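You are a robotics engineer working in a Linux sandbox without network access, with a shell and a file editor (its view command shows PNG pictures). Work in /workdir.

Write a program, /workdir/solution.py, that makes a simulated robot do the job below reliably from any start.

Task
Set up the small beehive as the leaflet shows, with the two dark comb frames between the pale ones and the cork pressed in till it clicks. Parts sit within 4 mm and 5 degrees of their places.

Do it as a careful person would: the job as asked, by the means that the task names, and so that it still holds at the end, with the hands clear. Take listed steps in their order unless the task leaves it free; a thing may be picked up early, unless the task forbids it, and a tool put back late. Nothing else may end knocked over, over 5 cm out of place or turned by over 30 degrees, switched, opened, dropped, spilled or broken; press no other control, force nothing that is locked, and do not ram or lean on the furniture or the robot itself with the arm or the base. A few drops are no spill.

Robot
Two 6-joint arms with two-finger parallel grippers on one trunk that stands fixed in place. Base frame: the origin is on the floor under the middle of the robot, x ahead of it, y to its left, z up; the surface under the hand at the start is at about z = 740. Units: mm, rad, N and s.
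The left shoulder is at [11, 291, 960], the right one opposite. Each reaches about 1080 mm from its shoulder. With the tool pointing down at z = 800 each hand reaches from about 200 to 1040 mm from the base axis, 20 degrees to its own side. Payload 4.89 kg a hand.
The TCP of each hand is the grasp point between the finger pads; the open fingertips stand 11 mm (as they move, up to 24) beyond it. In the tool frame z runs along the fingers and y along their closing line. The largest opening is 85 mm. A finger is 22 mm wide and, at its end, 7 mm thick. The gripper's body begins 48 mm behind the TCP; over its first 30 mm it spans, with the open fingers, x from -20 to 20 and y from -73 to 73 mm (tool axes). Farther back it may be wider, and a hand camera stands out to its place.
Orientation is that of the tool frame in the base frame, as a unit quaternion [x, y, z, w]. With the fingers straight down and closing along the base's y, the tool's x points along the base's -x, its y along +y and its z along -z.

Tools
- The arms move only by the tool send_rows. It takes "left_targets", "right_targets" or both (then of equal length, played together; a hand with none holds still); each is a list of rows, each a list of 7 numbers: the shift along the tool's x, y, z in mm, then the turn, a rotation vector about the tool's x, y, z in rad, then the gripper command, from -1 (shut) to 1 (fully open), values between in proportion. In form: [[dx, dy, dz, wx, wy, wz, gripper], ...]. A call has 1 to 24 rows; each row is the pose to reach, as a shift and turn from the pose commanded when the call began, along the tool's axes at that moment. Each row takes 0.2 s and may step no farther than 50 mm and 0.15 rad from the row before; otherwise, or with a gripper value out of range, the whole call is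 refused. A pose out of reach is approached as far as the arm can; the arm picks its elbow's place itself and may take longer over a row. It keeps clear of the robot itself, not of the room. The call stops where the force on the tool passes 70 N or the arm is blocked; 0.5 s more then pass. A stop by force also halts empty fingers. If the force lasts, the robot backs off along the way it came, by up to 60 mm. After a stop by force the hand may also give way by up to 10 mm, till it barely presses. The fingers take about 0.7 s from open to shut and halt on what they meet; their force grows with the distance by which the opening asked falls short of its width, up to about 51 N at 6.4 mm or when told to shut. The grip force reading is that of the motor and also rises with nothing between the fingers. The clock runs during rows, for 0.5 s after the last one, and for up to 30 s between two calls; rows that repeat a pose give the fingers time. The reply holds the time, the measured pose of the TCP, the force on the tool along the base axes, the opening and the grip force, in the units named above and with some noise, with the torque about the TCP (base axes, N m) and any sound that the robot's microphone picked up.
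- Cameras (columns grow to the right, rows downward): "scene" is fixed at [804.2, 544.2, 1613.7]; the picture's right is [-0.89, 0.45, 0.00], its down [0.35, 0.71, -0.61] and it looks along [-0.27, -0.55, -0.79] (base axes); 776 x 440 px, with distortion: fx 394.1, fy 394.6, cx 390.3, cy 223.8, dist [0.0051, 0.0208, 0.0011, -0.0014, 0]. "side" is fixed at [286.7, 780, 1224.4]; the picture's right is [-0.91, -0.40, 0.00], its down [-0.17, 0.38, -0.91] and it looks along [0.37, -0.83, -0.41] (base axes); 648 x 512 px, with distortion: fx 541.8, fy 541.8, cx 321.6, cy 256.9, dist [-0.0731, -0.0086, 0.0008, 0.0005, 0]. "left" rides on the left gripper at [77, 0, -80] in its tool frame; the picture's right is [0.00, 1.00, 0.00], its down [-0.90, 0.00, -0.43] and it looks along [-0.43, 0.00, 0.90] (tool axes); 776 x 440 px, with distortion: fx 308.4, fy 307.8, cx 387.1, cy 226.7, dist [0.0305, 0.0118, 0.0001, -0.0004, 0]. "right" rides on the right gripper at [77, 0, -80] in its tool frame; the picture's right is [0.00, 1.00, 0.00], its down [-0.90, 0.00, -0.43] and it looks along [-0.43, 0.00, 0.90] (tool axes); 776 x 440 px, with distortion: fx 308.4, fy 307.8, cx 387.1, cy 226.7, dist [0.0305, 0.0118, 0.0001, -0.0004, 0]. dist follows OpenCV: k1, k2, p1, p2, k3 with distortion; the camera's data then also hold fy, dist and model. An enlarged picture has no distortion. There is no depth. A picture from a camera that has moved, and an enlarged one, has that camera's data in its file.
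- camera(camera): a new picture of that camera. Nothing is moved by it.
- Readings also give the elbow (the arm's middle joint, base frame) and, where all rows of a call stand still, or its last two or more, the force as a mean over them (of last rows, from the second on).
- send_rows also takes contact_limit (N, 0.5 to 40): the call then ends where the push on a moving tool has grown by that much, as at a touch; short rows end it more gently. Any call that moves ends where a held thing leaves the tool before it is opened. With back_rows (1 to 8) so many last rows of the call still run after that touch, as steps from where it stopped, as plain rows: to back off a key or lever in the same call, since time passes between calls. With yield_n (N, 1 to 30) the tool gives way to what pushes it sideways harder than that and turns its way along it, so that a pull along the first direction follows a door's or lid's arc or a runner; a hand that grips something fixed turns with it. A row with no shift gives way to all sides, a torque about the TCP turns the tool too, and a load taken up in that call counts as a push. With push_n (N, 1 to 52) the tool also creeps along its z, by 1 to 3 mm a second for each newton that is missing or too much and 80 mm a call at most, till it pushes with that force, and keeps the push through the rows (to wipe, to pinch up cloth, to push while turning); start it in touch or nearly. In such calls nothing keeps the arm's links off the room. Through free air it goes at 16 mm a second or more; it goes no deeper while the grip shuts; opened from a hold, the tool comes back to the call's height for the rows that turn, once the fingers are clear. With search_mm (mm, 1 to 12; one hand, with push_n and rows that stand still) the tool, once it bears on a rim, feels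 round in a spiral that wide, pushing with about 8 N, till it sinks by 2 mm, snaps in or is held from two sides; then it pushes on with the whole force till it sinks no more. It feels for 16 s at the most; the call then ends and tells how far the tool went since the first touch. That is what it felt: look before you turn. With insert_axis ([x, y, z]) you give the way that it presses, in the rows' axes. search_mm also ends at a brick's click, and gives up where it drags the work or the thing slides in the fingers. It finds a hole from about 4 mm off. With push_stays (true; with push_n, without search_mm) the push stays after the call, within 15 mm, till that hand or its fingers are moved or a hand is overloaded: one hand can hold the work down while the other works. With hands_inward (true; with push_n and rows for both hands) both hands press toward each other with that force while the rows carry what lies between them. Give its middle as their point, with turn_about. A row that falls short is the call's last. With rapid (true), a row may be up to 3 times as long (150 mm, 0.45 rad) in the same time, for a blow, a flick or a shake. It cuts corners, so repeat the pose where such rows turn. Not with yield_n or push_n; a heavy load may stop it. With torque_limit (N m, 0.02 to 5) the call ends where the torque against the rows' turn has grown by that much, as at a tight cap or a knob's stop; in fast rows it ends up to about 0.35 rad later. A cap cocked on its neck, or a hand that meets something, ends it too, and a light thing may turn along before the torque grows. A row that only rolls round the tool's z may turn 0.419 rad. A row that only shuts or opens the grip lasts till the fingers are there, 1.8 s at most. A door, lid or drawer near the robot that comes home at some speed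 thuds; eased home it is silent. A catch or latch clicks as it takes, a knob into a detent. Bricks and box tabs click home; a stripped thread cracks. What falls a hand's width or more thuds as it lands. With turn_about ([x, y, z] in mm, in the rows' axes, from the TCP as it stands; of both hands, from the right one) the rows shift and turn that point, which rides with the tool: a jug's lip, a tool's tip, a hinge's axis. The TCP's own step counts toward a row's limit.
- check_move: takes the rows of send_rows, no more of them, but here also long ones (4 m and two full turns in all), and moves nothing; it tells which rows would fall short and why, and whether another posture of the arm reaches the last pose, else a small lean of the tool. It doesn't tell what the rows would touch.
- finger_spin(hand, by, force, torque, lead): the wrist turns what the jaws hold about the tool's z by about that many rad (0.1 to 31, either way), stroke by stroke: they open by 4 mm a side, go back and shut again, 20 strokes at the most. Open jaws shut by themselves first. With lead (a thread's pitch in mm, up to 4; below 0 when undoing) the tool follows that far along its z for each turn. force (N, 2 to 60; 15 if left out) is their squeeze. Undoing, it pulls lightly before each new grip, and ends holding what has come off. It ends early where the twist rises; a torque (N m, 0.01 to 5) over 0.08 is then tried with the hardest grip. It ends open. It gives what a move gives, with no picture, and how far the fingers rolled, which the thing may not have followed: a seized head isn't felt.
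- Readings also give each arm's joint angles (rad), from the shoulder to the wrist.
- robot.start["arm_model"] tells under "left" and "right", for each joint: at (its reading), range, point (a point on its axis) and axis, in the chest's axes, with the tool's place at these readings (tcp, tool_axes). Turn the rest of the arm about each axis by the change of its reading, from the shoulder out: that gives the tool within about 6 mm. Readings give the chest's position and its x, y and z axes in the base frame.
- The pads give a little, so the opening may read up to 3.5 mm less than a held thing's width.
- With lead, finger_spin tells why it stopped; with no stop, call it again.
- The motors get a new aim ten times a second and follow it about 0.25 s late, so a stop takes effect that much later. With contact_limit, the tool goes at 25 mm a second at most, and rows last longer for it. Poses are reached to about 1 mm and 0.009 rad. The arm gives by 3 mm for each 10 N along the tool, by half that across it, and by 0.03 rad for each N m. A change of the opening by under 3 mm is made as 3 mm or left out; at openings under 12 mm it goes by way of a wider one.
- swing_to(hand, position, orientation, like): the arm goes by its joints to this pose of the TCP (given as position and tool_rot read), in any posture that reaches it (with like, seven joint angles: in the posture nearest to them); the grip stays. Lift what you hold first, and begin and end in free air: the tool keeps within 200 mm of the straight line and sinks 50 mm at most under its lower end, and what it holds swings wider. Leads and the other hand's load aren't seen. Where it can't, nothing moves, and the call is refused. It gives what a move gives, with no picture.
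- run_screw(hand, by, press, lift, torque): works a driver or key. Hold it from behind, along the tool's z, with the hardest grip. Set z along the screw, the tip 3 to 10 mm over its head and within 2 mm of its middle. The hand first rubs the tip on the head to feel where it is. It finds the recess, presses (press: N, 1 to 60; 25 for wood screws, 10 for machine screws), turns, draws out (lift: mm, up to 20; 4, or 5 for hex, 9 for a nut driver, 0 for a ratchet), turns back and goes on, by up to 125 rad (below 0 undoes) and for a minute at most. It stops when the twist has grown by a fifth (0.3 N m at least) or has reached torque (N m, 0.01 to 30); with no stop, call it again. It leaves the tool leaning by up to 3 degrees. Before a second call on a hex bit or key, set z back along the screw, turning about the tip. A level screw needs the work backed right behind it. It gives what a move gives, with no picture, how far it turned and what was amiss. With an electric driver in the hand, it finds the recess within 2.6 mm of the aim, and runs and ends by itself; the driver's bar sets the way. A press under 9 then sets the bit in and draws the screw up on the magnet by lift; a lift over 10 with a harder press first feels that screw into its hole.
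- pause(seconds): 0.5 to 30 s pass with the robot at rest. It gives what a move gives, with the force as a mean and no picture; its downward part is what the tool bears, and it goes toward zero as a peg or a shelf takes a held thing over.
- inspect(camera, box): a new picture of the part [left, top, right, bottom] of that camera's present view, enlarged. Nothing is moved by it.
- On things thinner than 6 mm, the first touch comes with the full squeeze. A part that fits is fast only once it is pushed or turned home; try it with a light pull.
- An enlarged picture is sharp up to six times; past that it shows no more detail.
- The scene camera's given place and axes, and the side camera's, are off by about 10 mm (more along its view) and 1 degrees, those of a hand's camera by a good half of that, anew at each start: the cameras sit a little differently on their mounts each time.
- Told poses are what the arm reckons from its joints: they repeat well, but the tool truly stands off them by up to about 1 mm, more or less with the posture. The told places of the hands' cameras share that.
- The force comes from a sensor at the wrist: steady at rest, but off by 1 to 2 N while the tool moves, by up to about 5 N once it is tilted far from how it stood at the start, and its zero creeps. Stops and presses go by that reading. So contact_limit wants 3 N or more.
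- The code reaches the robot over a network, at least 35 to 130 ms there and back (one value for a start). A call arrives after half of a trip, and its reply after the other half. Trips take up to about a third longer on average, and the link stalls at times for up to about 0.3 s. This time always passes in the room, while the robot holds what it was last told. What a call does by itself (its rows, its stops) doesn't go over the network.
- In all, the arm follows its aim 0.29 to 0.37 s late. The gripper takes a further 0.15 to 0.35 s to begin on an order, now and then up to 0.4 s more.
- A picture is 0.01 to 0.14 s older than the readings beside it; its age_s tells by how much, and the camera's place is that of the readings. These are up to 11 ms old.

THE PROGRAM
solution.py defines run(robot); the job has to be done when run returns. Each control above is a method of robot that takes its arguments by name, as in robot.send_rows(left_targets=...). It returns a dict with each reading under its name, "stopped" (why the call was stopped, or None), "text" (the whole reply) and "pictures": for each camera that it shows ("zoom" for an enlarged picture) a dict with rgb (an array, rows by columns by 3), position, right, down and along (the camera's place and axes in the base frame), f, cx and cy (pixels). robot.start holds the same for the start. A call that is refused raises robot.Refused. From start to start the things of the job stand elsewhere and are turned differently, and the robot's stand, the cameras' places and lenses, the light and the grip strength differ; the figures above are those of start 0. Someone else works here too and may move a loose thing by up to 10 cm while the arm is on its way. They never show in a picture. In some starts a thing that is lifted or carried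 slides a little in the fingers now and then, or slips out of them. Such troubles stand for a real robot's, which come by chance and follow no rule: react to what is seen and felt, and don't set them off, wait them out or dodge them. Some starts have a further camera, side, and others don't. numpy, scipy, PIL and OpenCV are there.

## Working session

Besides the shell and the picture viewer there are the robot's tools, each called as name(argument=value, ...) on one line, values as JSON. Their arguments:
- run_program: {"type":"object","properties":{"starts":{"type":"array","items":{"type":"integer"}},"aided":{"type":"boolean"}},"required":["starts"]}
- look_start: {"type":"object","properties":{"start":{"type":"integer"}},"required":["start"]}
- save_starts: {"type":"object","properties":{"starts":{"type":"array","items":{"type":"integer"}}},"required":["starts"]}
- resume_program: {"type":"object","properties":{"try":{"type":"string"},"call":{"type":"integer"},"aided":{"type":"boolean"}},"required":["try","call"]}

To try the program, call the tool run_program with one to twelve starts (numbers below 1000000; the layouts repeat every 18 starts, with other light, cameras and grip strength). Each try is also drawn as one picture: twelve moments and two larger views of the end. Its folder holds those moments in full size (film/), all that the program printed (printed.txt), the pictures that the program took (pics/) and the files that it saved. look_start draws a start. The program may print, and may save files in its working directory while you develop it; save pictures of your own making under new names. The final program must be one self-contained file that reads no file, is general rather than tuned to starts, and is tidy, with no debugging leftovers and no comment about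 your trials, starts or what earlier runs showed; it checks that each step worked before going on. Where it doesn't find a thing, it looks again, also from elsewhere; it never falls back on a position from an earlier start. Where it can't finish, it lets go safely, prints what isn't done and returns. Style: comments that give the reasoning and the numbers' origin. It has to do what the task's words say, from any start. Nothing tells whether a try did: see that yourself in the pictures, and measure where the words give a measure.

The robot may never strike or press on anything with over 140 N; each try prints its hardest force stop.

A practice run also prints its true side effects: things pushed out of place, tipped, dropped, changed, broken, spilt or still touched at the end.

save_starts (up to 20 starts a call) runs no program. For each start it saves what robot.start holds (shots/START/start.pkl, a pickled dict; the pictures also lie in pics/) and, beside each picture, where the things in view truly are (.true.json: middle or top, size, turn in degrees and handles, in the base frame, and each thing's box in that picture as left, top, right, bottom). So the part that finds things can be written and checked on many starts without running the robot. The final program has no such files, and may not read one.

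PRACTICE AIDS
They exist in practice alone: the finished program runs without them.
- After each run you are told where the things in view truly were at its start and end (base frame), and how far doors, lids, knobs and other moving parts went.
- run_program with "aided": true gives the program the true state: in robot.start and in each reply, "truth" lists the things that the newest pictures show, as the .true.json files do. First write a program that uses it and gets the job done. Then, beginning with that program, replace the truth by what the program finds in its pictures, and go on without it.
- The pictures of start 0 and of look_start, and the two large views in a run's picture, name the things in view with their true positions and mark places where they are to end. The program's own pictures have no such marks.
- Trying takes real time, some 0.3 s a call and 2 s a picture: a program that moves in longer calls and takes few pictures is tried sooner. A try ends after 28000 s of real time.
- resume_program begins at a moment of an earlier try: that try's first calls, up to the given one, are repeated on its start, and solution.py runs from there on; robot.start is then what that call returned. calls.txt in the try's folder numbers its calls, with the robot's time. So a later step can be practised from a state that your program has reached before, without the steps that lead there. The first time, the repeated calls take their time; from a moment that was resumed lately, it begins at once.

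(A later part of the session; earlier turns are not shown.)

View /workdir/pics/scenes0.png

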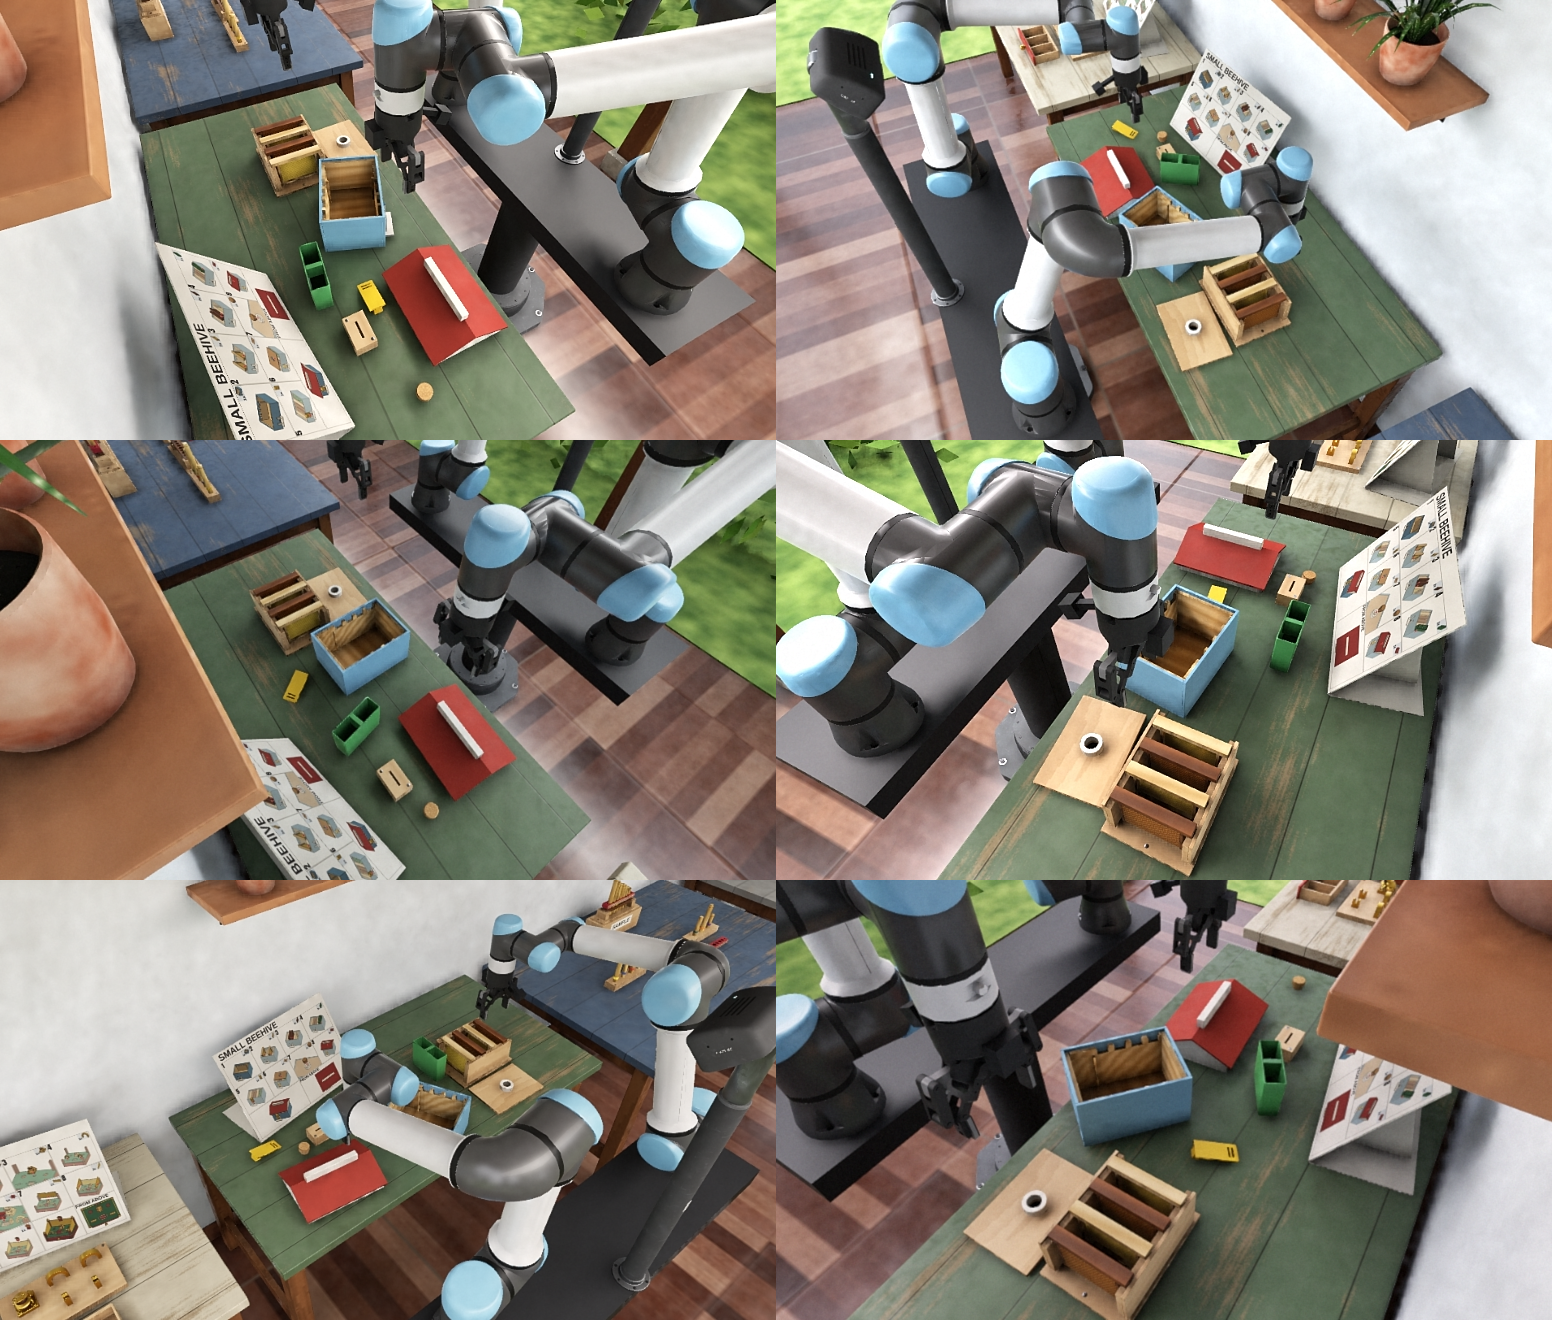

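View /workdir/pics/scenes1.png

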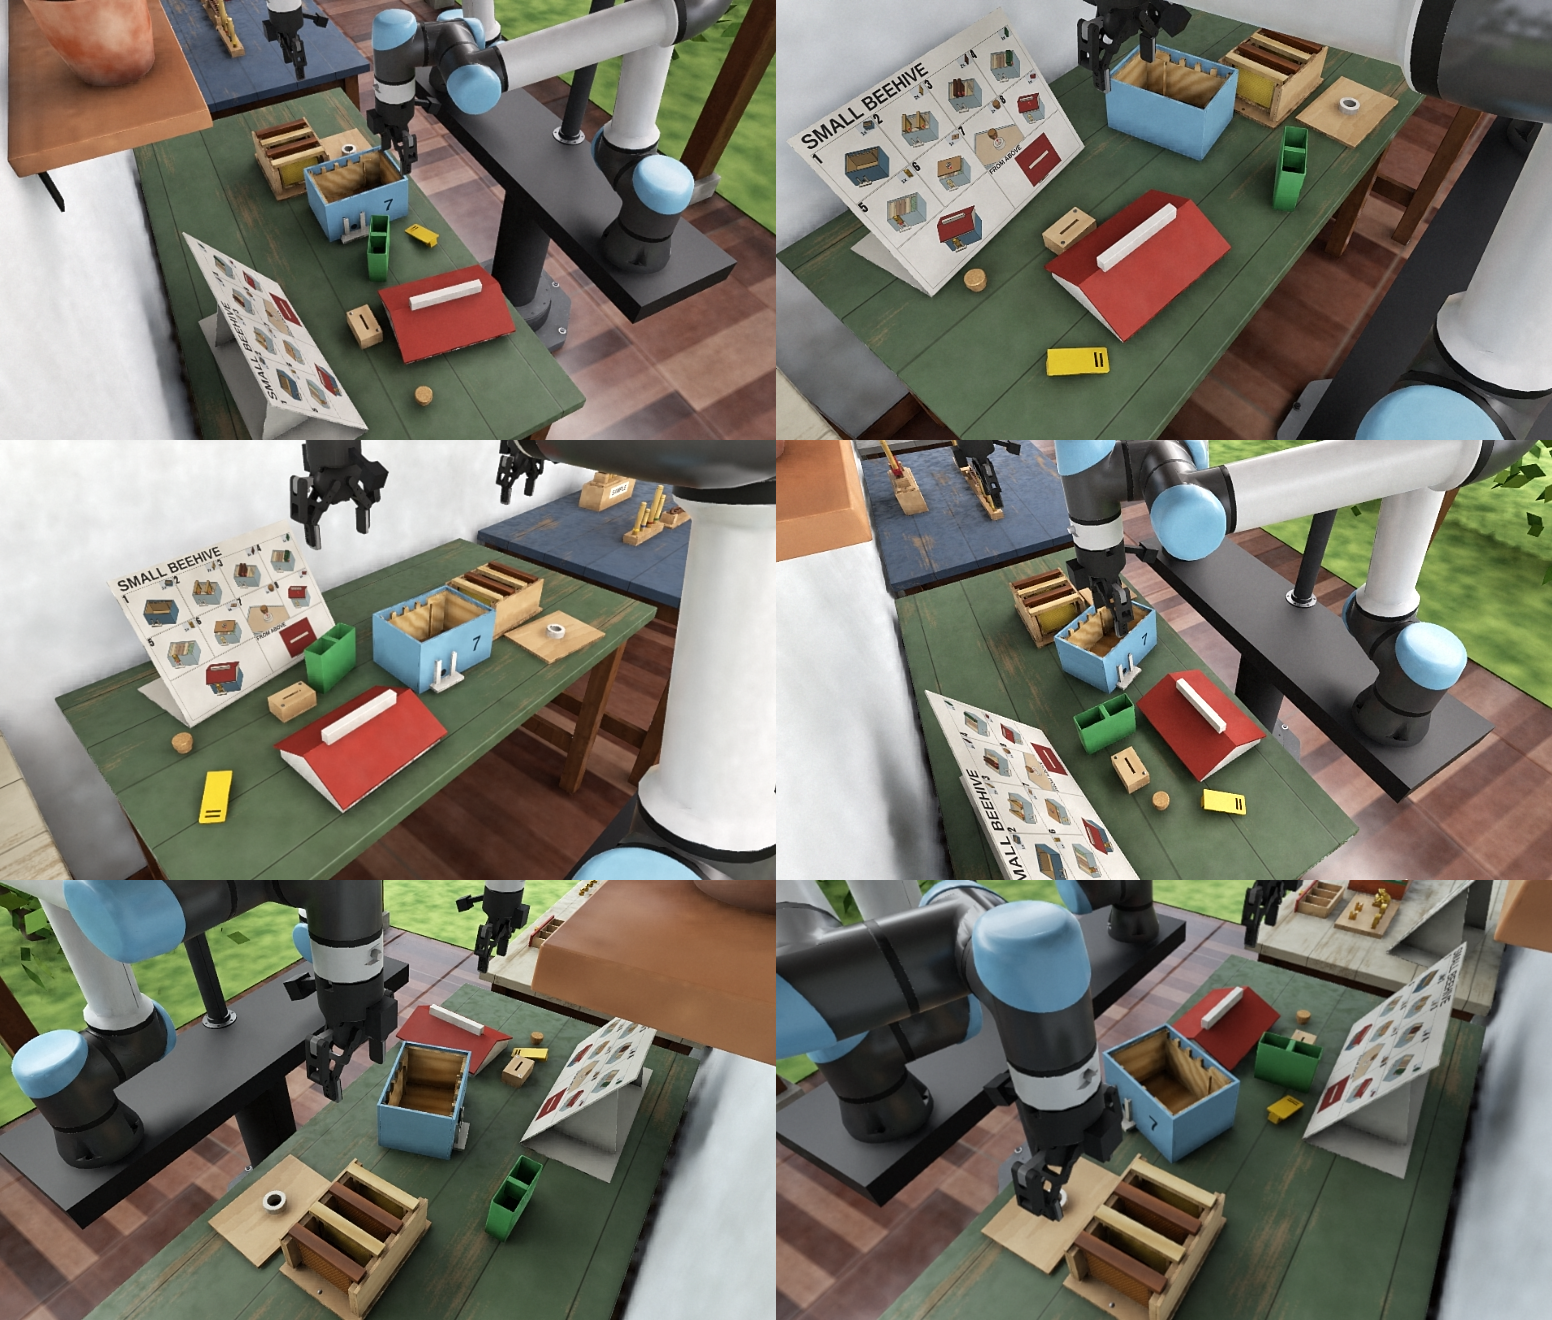

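View /workdir/pics/scenes2.png

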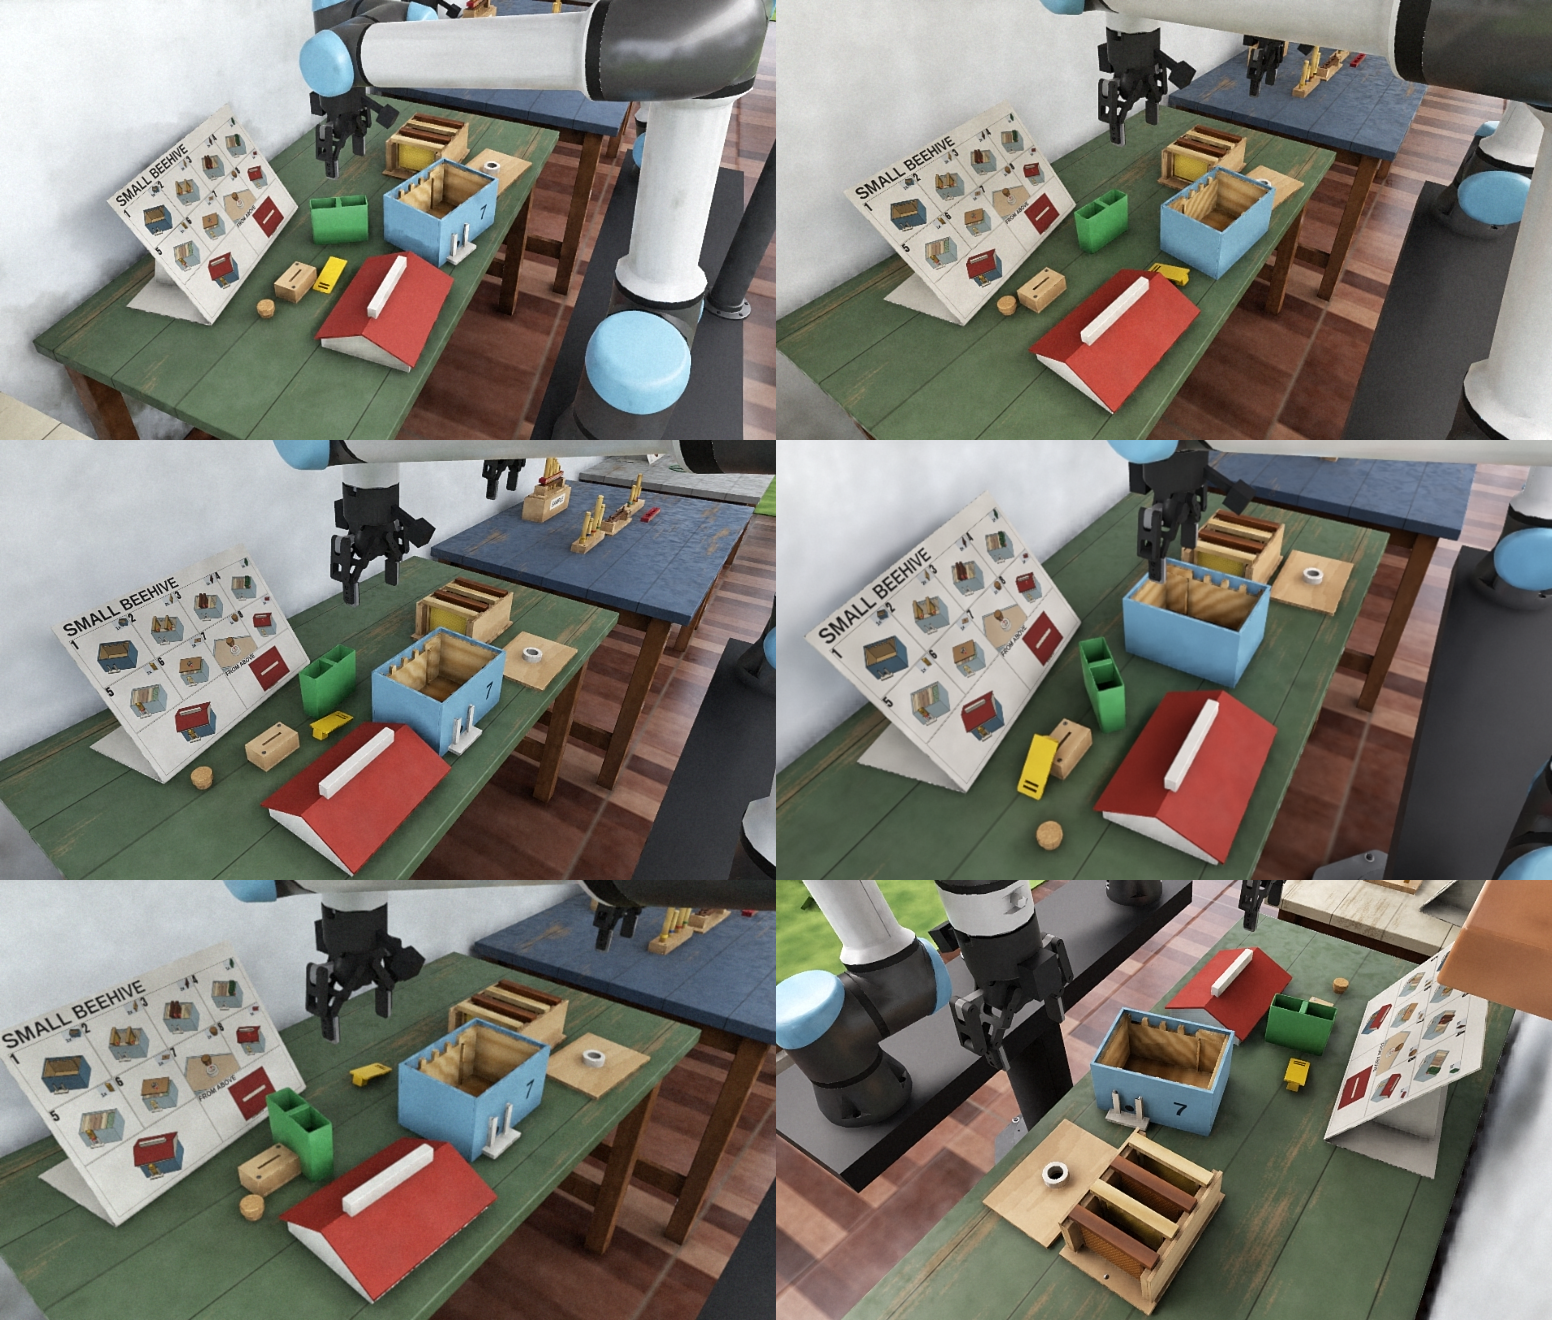

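```bash
cd /workdir; cat > solution.py <<'E'
import numpy as np, cv2
def run(robot):
    ims=[]
    for c in [(90,162),(143,125),(188,92),(226,62),(130,208),(178,170),(222,135),(252,105),(185,228),(265,160)]:
        r=robot.inspect(camera='scene', box=[c[0]-55,c[1]-32,c[0]+55,c[1]+32])
        im=r['pictures']['zoom']['rgb']
        print(im.shape)
        ims.append(cv2.resize(im[:,128:648],(520,440)))
    ims+= [ims[0]*0]*2
    cv2.imwrite('leaf.png',np.vstack([np.hstack(ims[i:i+3]) for i in (0,3,6)])[...,::-1])
E
```

```text
(no output)
```

run_program(starts=[7], aided=true)

```text
start 7: the program ran to its end; ended at 1 s after 10 calls; force stops 0; side effects: none; picture: runs/003_start7/film.png
truly, at the start (base frame, mm): hive box middle [714.0, -70.0, 802.0], turned 10.0 degrees; foundation frame middle [610.0, -215.0, 798.0], turned -90.0 degrees; comb frame middle [610.0, -265.0, 798.0], turned -90.0 degrees; comb frame middle [610.0, -365.0, 798.0], turned -90.0 degrees; foundation frame middle [610.0, -315.0, 798.0], turned -90.0 degrees; syrup feeder middle [419.0, -41.0, 790.0], turned 27.0 degrees; entrance gate middle [473.0, 476.0, 744.0], turned 139.0 degrees; crown board middle [430.0, -335.0, 752.0], turned -92.0 degrees; hive roof middle [519.0, 279.0, 786.0], turned -96.0 degrees; cork middle [700.0, 476.0, 753.0], turned 180.0 degrees; leaflet middle [863.0, 343.0, 873.0], turned -82.0 degrees
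truly, at the end (base frame, mm): hive box middle [714.0, -70.0, 802.0], turned 10.0 degrees; foundation frame middle [610.0, -215.0, 798.0], turned -90.0 degrees; comb frame middle [610.0, -265.0, 798.0], turned -90.0 degrees; comb frame middle [610.0, -365.0, 798.0], turned -90.0 degrees; foundation frame middle [610.0, -315.0, 798.0], turned -90.0 degrees; syrup feeder middle [419.0, -41.0, 790.0], turned 27.0 degrees; entrance gate middle [473.0, 476.0, 744.0], turned 139.0 degrees; crown board middle [430.0, -335.0, 752.0], turned -92.0 degrees; hive roof middle [519.0, 279.0, 786.0], turned -96.0 degrees; cork middle [700.0, 476.0, 753.0], turned 180.0 degrees; leaflet middle [863.0, 343.0, 873.0], turned -82.0 degrees
(443, 776, 3)
(443, 776, 3)
(443, 776, 3)
(443, 776, 3)
(443, 776, 3)
(443, 776, 3)
(443, 776, 3)
(443, 776, 3)
(443, 776, 3)
(443, 776, 3)
```

View /workdir/runs/003_start7/leaf.png

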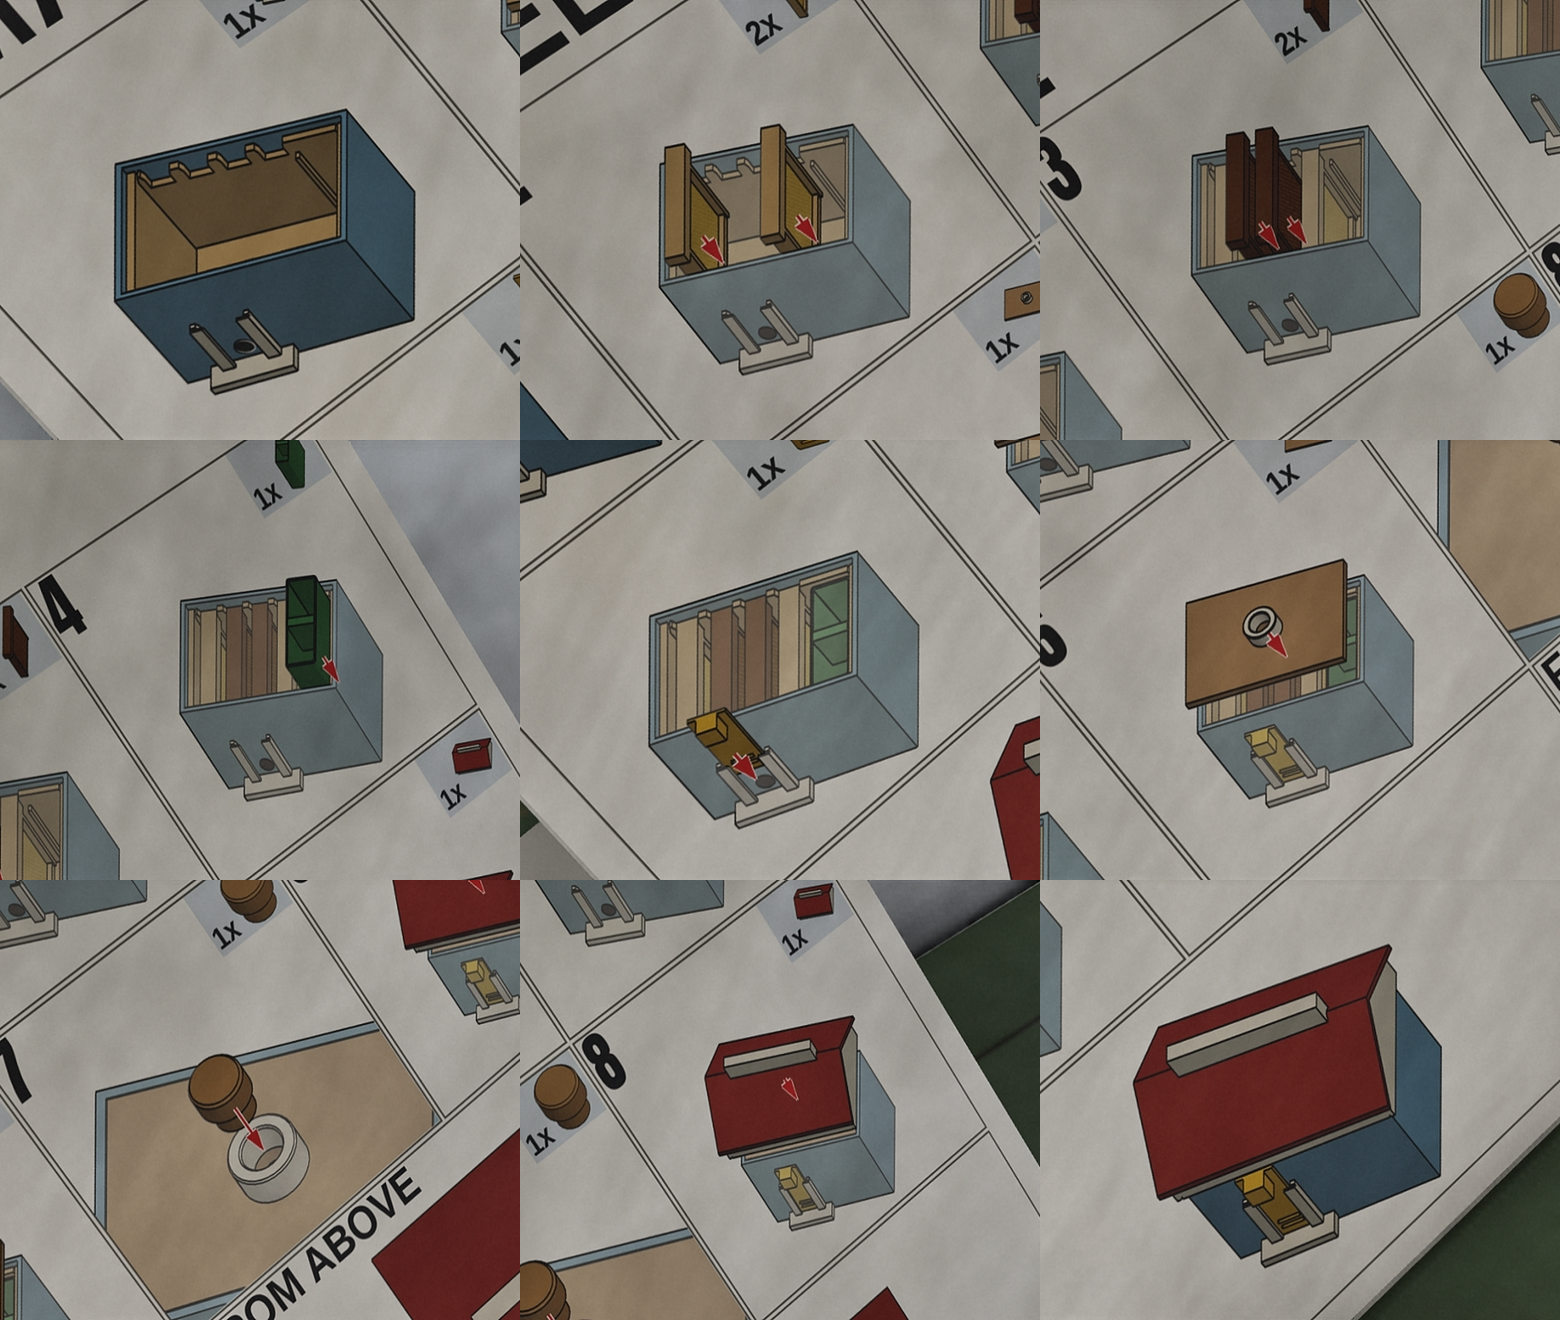

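```bash
cd /workdir; mkdir -p dev; cat > dev/base0.py <<'E'
import numpy as np, cv2, time, pickle
from scipy.spatial.transform import Rotation as Rot
DOWN=np.diag([-1.,1.,-1.])
def rz(a): return Rot.from_rotvec([0,0,a]).as_matrix()
def ry(a): return Rot.from_rotvec([0,a,0]).as_matrix()
def rx(a): return Rot.from_rotvec([a,0,0]).as_matrix()
D=np.radians
class B:
    def __init__(s,robot):
        s.r=robot; s.last=robot.start; s.g={'left':1,'right':1}; s.log=[]
    def pose(s,h):
        return np.array(s.last[h+'_position'],float),Rot.from_quat(s.last[h+'_tool_rot']).as_matrix()
    def call(s,name,**k):
        t=time.time()
        r=getattr(s.r,name)(**k)
        if 'left_position' in r: s.last=r
        if r.get('stopped'): print(name,'STOP',r['stopped'])
        s.dt=time.time()-t
        return r
    def move(s,h,p,R=None,g=None,step=45,**k):
        if g is not None: s.g[h]=g
        while True:
            p0,R0=s.pose(h)
            if R is None: R=R0
            d=R0.T@(np.array(p,float)-p0); w=Rot.from_matrix(R0.T@R).as_rotvec()
            n=int(max(np.ceil(np.linalg.norm(d)/step),np.ceil(np.linalg.norm(w)/0.14),1))
            m=min(n,24)
            rows=[[*(d*i/n),*(w*i/n),s.g[h]] for i in range(1,m+1)]
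            r=s.call('send_rows',**{h+'_targets':[[float(x) for x in row] for row in rows]},**k)
            if m==n or r['stopped']: return r
    def swing(s,h,p,R,**k):
        return s.call('swing_to',hand=h,position=[float(x) for x in p],orientation=[float(x) for x in Rot.from_matrix(R).as_quat()],**k)
    def view(s,h,target,yaw,tilt,dist,zoom=(1,),tag=''):
        # camera looks at target; tilt = angle of the optical axis from straight down
        R=rz(D(yaw))@ry(-D(tilt-25.4))@DOWN
        cam=np.array(target,float)-dist*R@np.array([-0.429,0,0.903])
        p=cam-R@np.array([77,0,-80.])
        try: s.swing(h,p,R)
        except s.r.Refused as e:
            print('refused',tag,e); return
        s.call('pause',seconds=0.5)
        for z in zoom:
            w,hh=388/z,220/z
            r=s.call('inspect',camera=h,box=[int(388-w),int(220-hh),int(388+w),int(220+hh)]) if z>0.5 else s.call('camera',camera=h)
            pic=list(r['pictures'].values())[0]
            s.log.append(dict(tag=tag,hand=h,pic=pic,pose=s.pose(h),z=z))
            print(len(s.log)-1,tag,z,np.round(s.pose(h)[0]-p,1),round(s.dt,1),s.last[h+'_joint angles'],pic['rgb'].shape,pic['f'])
E
cat dev/base0.py > solution.py; cat >> solution.py <<'E'
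def run(robot):
    b=B(robot)
    T={t['name']:t for t in robot.start['truth']}
    r=b.move('right',b.pose('right')[0]+[0,-100,0]); print(r['text'],list(r['pictures']),b.dt)
    r=b.call('camera',camera='left'); print(r['text'],list(r),b.dt)
    r=b.call('inspect',camera='left',box=[0,0,776,440]); print(r['text'],list(r),b.dt)
    c=np.array(T['hive box']['centre'])+[0,0,30]
    for yaw,tilt,dist,z in [(0,0,300,1.8),(0,30,330,1.8),(70,25,330,1.8),(-70,25,330,1.8),(140,25,330,1.8),(-140,20,330,1.8)]:
        b.view('left',c,yaw,tilt,dist,(1,z),'box')
    g=np.array([662-80,-22+48,790])
    b.view('left',g,0,25,260,(3,),'guides')
    b.view('left',g,20,50,260,(3,),'guides')
    b.view('left',g,-80,25,260,(3,),'guides')
    c=np.array(T['syrup feeder']['centre'])+[0,0,30]
    b.view('left',c,0,0,250,(2,),'feeder')
    b.view('left',c,20,35,280,(2,),'feeder')
    c=np.array(T['entrance gate']['centre'])+[0,0,10]
    b.view('left',c,0,0,220,(3,),'gate')
    b.view('left',c,-30,65,300,(4,),'gate')
    b.view('left',c,45,65,300,(4,),'gate')
    c=np.array(T['cork']['centre'])
    b.view('left',c,0,55,280,(6,),'cork')
    b.view('left',c,30,0,220,(6,),'cork')
    c=np.array([735,335,770])
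    b.view('left',c,0,0,230,(3,),'stand')
    b.view('left',c,-60,35,260,(3,),'stand')
    c=np.array(T['hive roof']['centre'])
    b.view('left',c,0,0,330,(1.4,),'roof')
    b.view('left',c,-70,50,380,(1.8,),'roof')
    b.view('left',c,0,62,330,(1.8,),'roof')
    c=np.array([710,-290,830])
    b.view('right',c,0,0,280,(1,1.7,),'rack')
    b.view('right',c,70,45,330,(1,1.8,),'rack')
    b.view('right',c,0,35,330,(1,1.8,),'rack')
    c=np.array(T['crown board']['centre'])
    b.view('right',c,0,0,280,(1,1.7,),'board')
    b.view('right',c,60,45,280,(1,1.7,),'board')
    b.view('right',c,-100,25,330,(1,1.7,),'board')
    pickle.dump(b.log,open('log.pkl','wb'))
E
```

```text
(no output)
```

run_program(starts=[8], aided=true)

```text
start 8: the program ran to its end; ended at 99 s after 89 calls; force stops 0; side effects: none; picture: runs/004_start8/film.png
truly, at the start (base frame, mm): hive box middle [662.0, -22.0, 802.0], turned -94.0 degrees; foundation frame middle [710.0, -215.0, 798.0], turned -90.0 degrees; comb frame middle [710.0, -265.0, 798.0], turned -90.0 degrees; comb frame middle [710.0, -365.0, 798.0], turned -90.0 degrees; foundation frame middle [710.0, -315.0, 798.0], turned -90.0 degrees; syrup feeder middle [778.0, 186.0, 790.0], turned 17.0 degrees; entrance gate middle [641.0, 534.0, 744.0], turned 51.0 degrees; crown board middle [533.0, -314.0, 752.0], turned -98.0 degrees; hive roof middle [567.0, 285.0, 786.0], turned -89.0 degrees; cork middle [791.0, 521.0, 753.0], turned 77.0 degrees; leaflet middle [959.0, 294.0, 873.0], turned -82.0 degrees
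truly, at the end (base frame, mm): hive box middle [662.0, -22.0, 802.0], turned -94.0 degrees; foundation frame middle [710.0, -215.0, 798.0], turned -90.0 degrees; comb frame middle [710.0, -265.0, 798.0], turned -90.0 degrees; comb frame middle [710.0, -365.0, 798.0], turned -90.0 degrees; foundation frame middle [710.0, -315.0, 798.0], turned -90.0 degrees; syrup feeder middle [778.0, 186.0, 790.0], turned 17.0 degrees; entrance gate middle [641.0, 534.0, 744.0], turned 51.0 degrees; crown board middle [533.0, -314.0, 752.0], turned -98.0 degrees; hive roof middle [567.0, 285.0, 786.0], turned -89.0 degrees; cork middle [791.0, 521.0, 753.0], turned 77.0 degrees
1  0.1] 0.9 [0.703, 0.363, 0.0, 1.876, 2.461, 1.941, 1.011] (443, 776, 3) 928.3
12 guides 3 [-0.1 -0.2  0.2] 1.0 [0.4, 0.391, 0.0, 1.616, 2.002, 1.578, -0.998] (443, 776, 3) 928.3
refused feeder it found no way there; nothing moved
13 feeder 2 [0.  0.3 0.1] 0.9 [0.216, 0.463, 0.0, 1.45, 2.051, 1.66, 0.559] (443, 776, 3) 621.8
14 gate 3 [ 0.2 -0.8 -0.2] 0.9 [-0.34, 0.682, 0.0, 1.314, 1.576, 1.716, -0.314] (443, 776, 3) 928.3
15 gate 4 [ 1.1 -1.  -0.2] 1.0 [-1.054, 0.161, 0.0, 2.386, 2.541, 0.88, -1.581] (443, 776, 3) 1237.5
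16 gate 4 [-0.3  0.3 -0. ] 0.9 [-0.07, 0.293, 0.0, 2.48, 3.33, 2.004, 0.59] (443, 776, 3) 1237.5
17 cork 6 [0.3 0.1 0.4] 1.1 [-0.475, 0.363, 0.0, 2.117, 2.948, 1.344, -0.419] (443, 776, 3) 1858.6
18 cork 6 [0.  0.1 0.3] 0.9 [-0.353, 1.086, 0.0, 0.56, 1.21, 1.497, 0.157] (443, 776, 3) 1858.6
19 stand 3 [-0.4  0.1 -0.1] 0.9 [-0.061, 0.892, 0.0, 0.862, 1.312, 1.593, -0.056] (443, 776, 3) 928.3
20 stand 3 [-0.4  0.4  0.1] 0.9 [-0.218, 0.415, 0.0, 1.686, 2.154, 1.412, -1.258] (443, 776, 3) 928.3
21 roof 1.4 [ 0.3  0.2 -0.2] 1.0 [0.002, 0.417, 0.0, 1.351, 1.323, 1.571, 0.002] (443, 776, 3) 436.3
22 roof 1.8 [ 0.7 -0.1  0.2] 1.0 [-0.635, -0.113, 0.0, 2.103, 1.864, 1.162, -1.883] (443, 776, 3) 558.8
refused roof it found no way there; nothing moved
23 rack 1 [ 0.  -0.5  0.1] 1.1 [-0.007, 0.801, 0.0, 0.745, 1.107, 1.571, -0.002] (443, 776, 3) 315.1
24 rack 1.7 [ 0.  -0.5  0.1] 1.2 [-0.007, 0.801, 0.0, 0.745, 1.107, 1.571, -0.002] (443, 776, 3) 529.1
25 rack 1 [-0.3 -0.3 -0.3] 1.1 [-0.358, 0.227, 0.0, 1.689, 1.915, 1.23, -1.576] (443, 776, 3) 315.1
26 rack 1.8 [-0.3 -0.3 -0.3] 1.0 [-0.358, 0.227, 0.0, 1.689, 1.915, 1.23, -1.576] (443, 776, 3) 558.8
27 rack 1 [ 0.4  0.3 -0.4] 1.0 [-0.005, 0.094, 0.0, 1.806, 2.066, 1.573, -0.005] (443, 776, 3) 315.1
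28 rack 1.8 [ 0.4  0.3 -0.4] 1.2 [-0.005, 0.094, 0.0, 1.806, 2.066, 1.573, -0.005] (443, 776, 3) 558.8
29 board 1 [-0.2  0.  -0.2] 1.0 [-0.047, 0.387, 0.0, 1.618, 1.562, 1.588, -0.044] (443, 776, 3) 315.1
30 board 1.7 [-0.2  0.  -0.2] 1.0 [-0.047, 0.387, 0.0, 1.618, 1.562, 1.588, -0.044] (443, 776, 3) 529.1
31 board 1 [ 0.4 -0.1  0.3] 1.0 [-0.482, -0.08, 0.0, 2.363, 2.299, 1.229, -1.531] (443, 776, 3) 315.1
32 board 1.7 [ 0.4 -0.1  0.3] 1.0 [-0.482, -0.08, 0.0, 2.363, 2.299, 1.229, -1.531] (443, 776, 3) 529.1
33 board 1 [ 0.1 -0.1  0.3] 1.0 [0.065, 0.098, 0.0, 1.923, 2.019, 1.56, 1.81] (443, 776, 3) 315.1
34 board 1.7 [ 0.1 -0.1  0.3] 1.0 [0.065, 0.098, 0.0, 1.923, 2.019, 1.56, 1.81] (443, 776, 3) 529.1
```

```bash
cd /workdir; head -n 75 runs/004_start8/printed.txt | cut -c1-260; cat > dev/mont.py <<'E'
import sys,pickle,cv2,numpy as np
def mont(ims,out,cols=2,labels=None,scale=1):
    h=max(i.shape[0] for i in ims); w=max(i.shape[1] for i in ims)
    rows=(len(ims)+cols-1)//cols
    M=np.zeros((rows*h,cols*w,3),np.uint8)
    for k,i in enumerate(ims):
        i=np.ascontiguousarray(i).copy()
        if labels is not None: cv2.putText(i,str(labels[k]),(5,20),0,0.7,(255,0,255),2)
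        M[k//cols*h:k//cols*h+i.shape[0],k%cols*w:k%cols*w+i.shape[1]]=i
    if scale!=1: M=cv2.resize(M,None,fx=scale,fy=scale,interpolation=cv2.INTER_AREA)
    cv2.imwrite(out,M[...,::-1])
if __name__=='__main__':
    L=pickle.load(open(sys.argv[1],'rb')); idx=[int(a) for a in sys.argv[3:]]
    mont([L[i]['pic']['rgb'] for i in idx],sys.argv[2],labels=idx)
E
python3 dev/mont.py runs/004_start8/log.pkl pics/a.png 1 3 5 10 11 12
python3 dev/mont.py runs/004_start8/log.pkl pics/b.png 13 14 15 16 17 20
```

```text
time: 1.3
left_position: [630.1, 259.1, 1127.6]
left_tool_rot: [0.0, 1.0, 0.0, 0.001]
left_ft_force: [-0.1, -0.3, 0.0]
left_ft_torque: [0.04, -0.02, -0.01]
left_gripper_width: 85.2
left_grasp_force: 0.1
left_joint angles: [0.047, 0.201, 0.0, 1.388, 1.59, 1.571, 0.045]
left_elbow: [144.1, 409.0, 1376.2]
right_position: [690.2, -404.1, 1054.9]
right_tool_rot: [0.0, 1.0, 0.0, 0.0]
right_ft_force: [0.3, 1.0, -0.3]
right_ft_torque: [-0.15, 0.05, 0.0]
right_gripper_width: 85.2
right_grasp_force: 0.1
right_joint angles: [-0.188, 0.311, 0.0, 1.435, 1.745, 1.571, -0.188]
right_elbow: [189.0, -437.9, 1364.9]
right joints allow a turn about the tool's z of: [3.142, -2.793]
chest position: [-0.0, -0.2, 960.0]
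chest axes: [[1.0, -0.0001, 0.0], [0.0001, 1.0, 0.0], [0.0, 0.0, 1.0]] [] 1.664280891418457
taken ['stopped', 'text', 'taken', 'truth', 'pictures'] 1.1227359771728516
1.02 times; it has an f, cx and cy of its own ['stopped', 'text', '1.02 times; it has an f, cx and cy of its own', 'truth', 'pictures'] 1.0425975322723389
refused box it found no way there; nothing moved
0 box 1 [-0.3 -0.3 -0. ] 1.1 [0.522, 0.41, 0.0, 1.344, 1.822, 1.611, 0.522] (443, 776, 3) 315.1
1 box 1.8 [-0.3 -0.3 -0. ] 1.0 [0.522, 0.41, 0.0, 1.344, 1.822, 1.611, 0.522] (443, 776, 3) 558.8
2 box 1 [-0.2 -0.1  0.4] 1.0 [0.536, 0.667, 0.0, 0.908, 1.574, 1.566, 1.759] (443, 776, 3) 315.1
3 box 1.8 [-0.2 -0.1  0.4] 1.0 [0.536, 0.667, 0.0, 0.908, 1.574, 1.566, 1.759] (443, 776, 3) 558.8
4 box 1 [-0.  -0.2  0.3] 1.0 [0.393, 0.476, 0.0, 1.208, 1.677, 1.58, -0.827] (443, 776, 3) 315.1
5 box 1.8 [-0.  -0.2  0.3] 1.0 [0.393, 0.476, 0.0, 1.208, 1.677, 1.58, -0.827] (443, 776, 3) 558.8
6 box 1 [-0.1  0.   0.3] 1.1 [0.473, 0.805, 0.0, 0.672, 1.484, 1.573, 2.918] (443, 776, 3) 315.1
7 box 1.8 [-0.1  0.   0.3] 1.1 [0.473, 0.805, 0.0, 0.672, 1.484, 1.573, 2.918] (443, 776, 3) 558.8
8 box 1 [-0.  -0.   0.2] 0.9 [0.426, 0.623, 0.0, 0.979, 1.644, 1.655, -2.021] (443, 776, 3) 315.1
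9 box 1.8 [-0.  -0.   0.2] 0.9 [0.426, 0.623, 0.0, 0.979, 1.644, 1.655, -2.021] (443, 776, 3) 558.8
10 guides 3 [ 0.3  0.3 -0. ] 1.3 [0.461, 0.384, 0.0, 1.625, 2.005, 1.566, 0.457] (443, 776, 3) 928.3
11 guides 3 [-0.  -0.1  0.1] 0.9 [0.703, 0.363, 0.0, 1.876, 2.461, 1.941, 1.011] (443, 776, 3) 928.3
12 guides 3 [-0.1 -0.2  0.2] 1.0 [0.4, 0.391, 0.0, 1.616, 2.002, 1.578, -0.998] (443, 776, 3) 928.3
refused feeder it found no way there; nothing moved
13 feeder 2 [0.  0.3 0.1] 0.9 [0.216, 0.463, 0.0, 1.45, 2.051, 1.66, 0.559] (443, 776, 3) 621.8
14 gate 3 [ 0.2 -0.8 -0.2] 0.9 [-0.34, 0.682, 0.0, 1.314, 1.576, 1.716, -0.314] (443, 776, 3) 928.3
15 gate 4 [ 1.1 -1.  -0.2] 1.0 [-1.054, 0.161, 0.0, 2.386, 2.541, 0.88, -1.581] (443, 776, 3) 1237.5
16 gate 4 [-0.3  0.3 -0. ] 0.9 [-0.07, 0.293, 0.0, 2.48, 3.33, 2.004, 0.59] (443, 776, 3) 1237.5
17 cork 6 [0.3 0.1 0.4] 1.1 [-0.475, 0.363, 0.0, 2.117, 2.948, 1.344, -0.419] (443, 776, 3) 1858.6
18 cork 6 [0.  0.1 0.3] 0.9 [-0.353, 1.086, 0.0, 0.56, 1.21, 1.497, 0.157] (443, 776, 3) 1858.6
19 stand 3 [-0.4  0.1 -0.1] 0.9 [-0.061, 0.892, 0.0, 0.862, 1.312, 1.593, -0.056] (443, 776, 3) 928.3
20 stand 3 [-0.4  0.4  0.1] 0.9 [-0.218, 0.415, 0.0, 1.686, 2.154, 1.412, -1.258] (443, 776, 3) 928.3
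21 roof 1.4 [ 0.3  0.2 -0.2] 1.0 [0.002, 0.417, 0.0, 1.351, 1.323, 1.571, 0.002] (443, 776, 3) 436.3
22 roof 1.8 [ 0.7 -0.1  0.2] 1.0 [-0.635, -0.113, 0.0, 2.103, 1.864, 1.162, -1.883] (443, 776, 3) 558.8
refused roof it found no way there; nothing moved
23 rack 1 [ 0.  -0.5  0.1] 1.1 [-0.007, 0.801, 0.0, 0.745, 1.107, 1.571, -0.002] (443, 776, 3) 315.1
24 rack 1.7 [ 0.  -0.5  0.1] 1.2 [-0.007, 0.801, 0.0, 0.745, 1.107, 1.571, -0.002] (443, 776, 3) 529.1
25 rack 1 [-0.3 -0.3 -0.3] 1.1 [-0.358, 0.227, 0.0, 1.689, 1.915, 1.23, -1.576] (443, 776, 3) 315.1
26 rack 1.8 [-0.3 -0.3 -0.3] 1.0 [-0.358, 0.227, 0.0, 1.689, 1.915, 1.23, -1.576] (443, 776, 3) 558.8
27 rack 1 [ 0.4  0.3 -0.4] 1.0 [-0.005, 0.094, 0.0, 1.806, 2.066, 1.573, -0.005] (443, 776, 3) 315.1
28 rack 1.8 [ 0.4  0.3 -0.4] 1.2 [-0.005, 0.094, 0.0, 1.806, 2.066, 1.573, -0.005] (443, 776, 3) 558.8
29 board 1 [-0.2  0.  -0.2] 1.0 [-0.047, 0.387, 0.0, 1.618, 1.562, 1.588, -0.044] (443, 776, 3) 315.1
30 board 1.7 [-0.2  0.  -0.2] 1.0 [-0.047, 0.387, 0.0, 1.618, 1.562, 1.588, -0.044] (443, 776, 3) 529.1
31 board 1 [ 0.4 -0.1  0.3] 1.0 [-0.482, -0.08, 0.0, 2.363, 2.299, 1.229, -1.531] (443, 776, 3) 315.1
32 board 1.7 [ 0.4 -0.1  0.3] 1.0 [-0.482, -0.08, 0.0, 2.363, 2.299, 1.229, -1.531] (443, 776, 3) 529.1
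33 board 1 [ 0.1 -0.1  0.3] 1.0 [0.065, 0.098, 0.0, 1.923, 2.019, 1.56, 1.81] (443, 776, 3) 315.1
34 board 1.7 [ 0.1 -0.1  0.3] 1.0 [0.065, 0.098, 0.0, 1.923, 2.019, 1.56, 1.81] (443, 776, 3) 529.1
```

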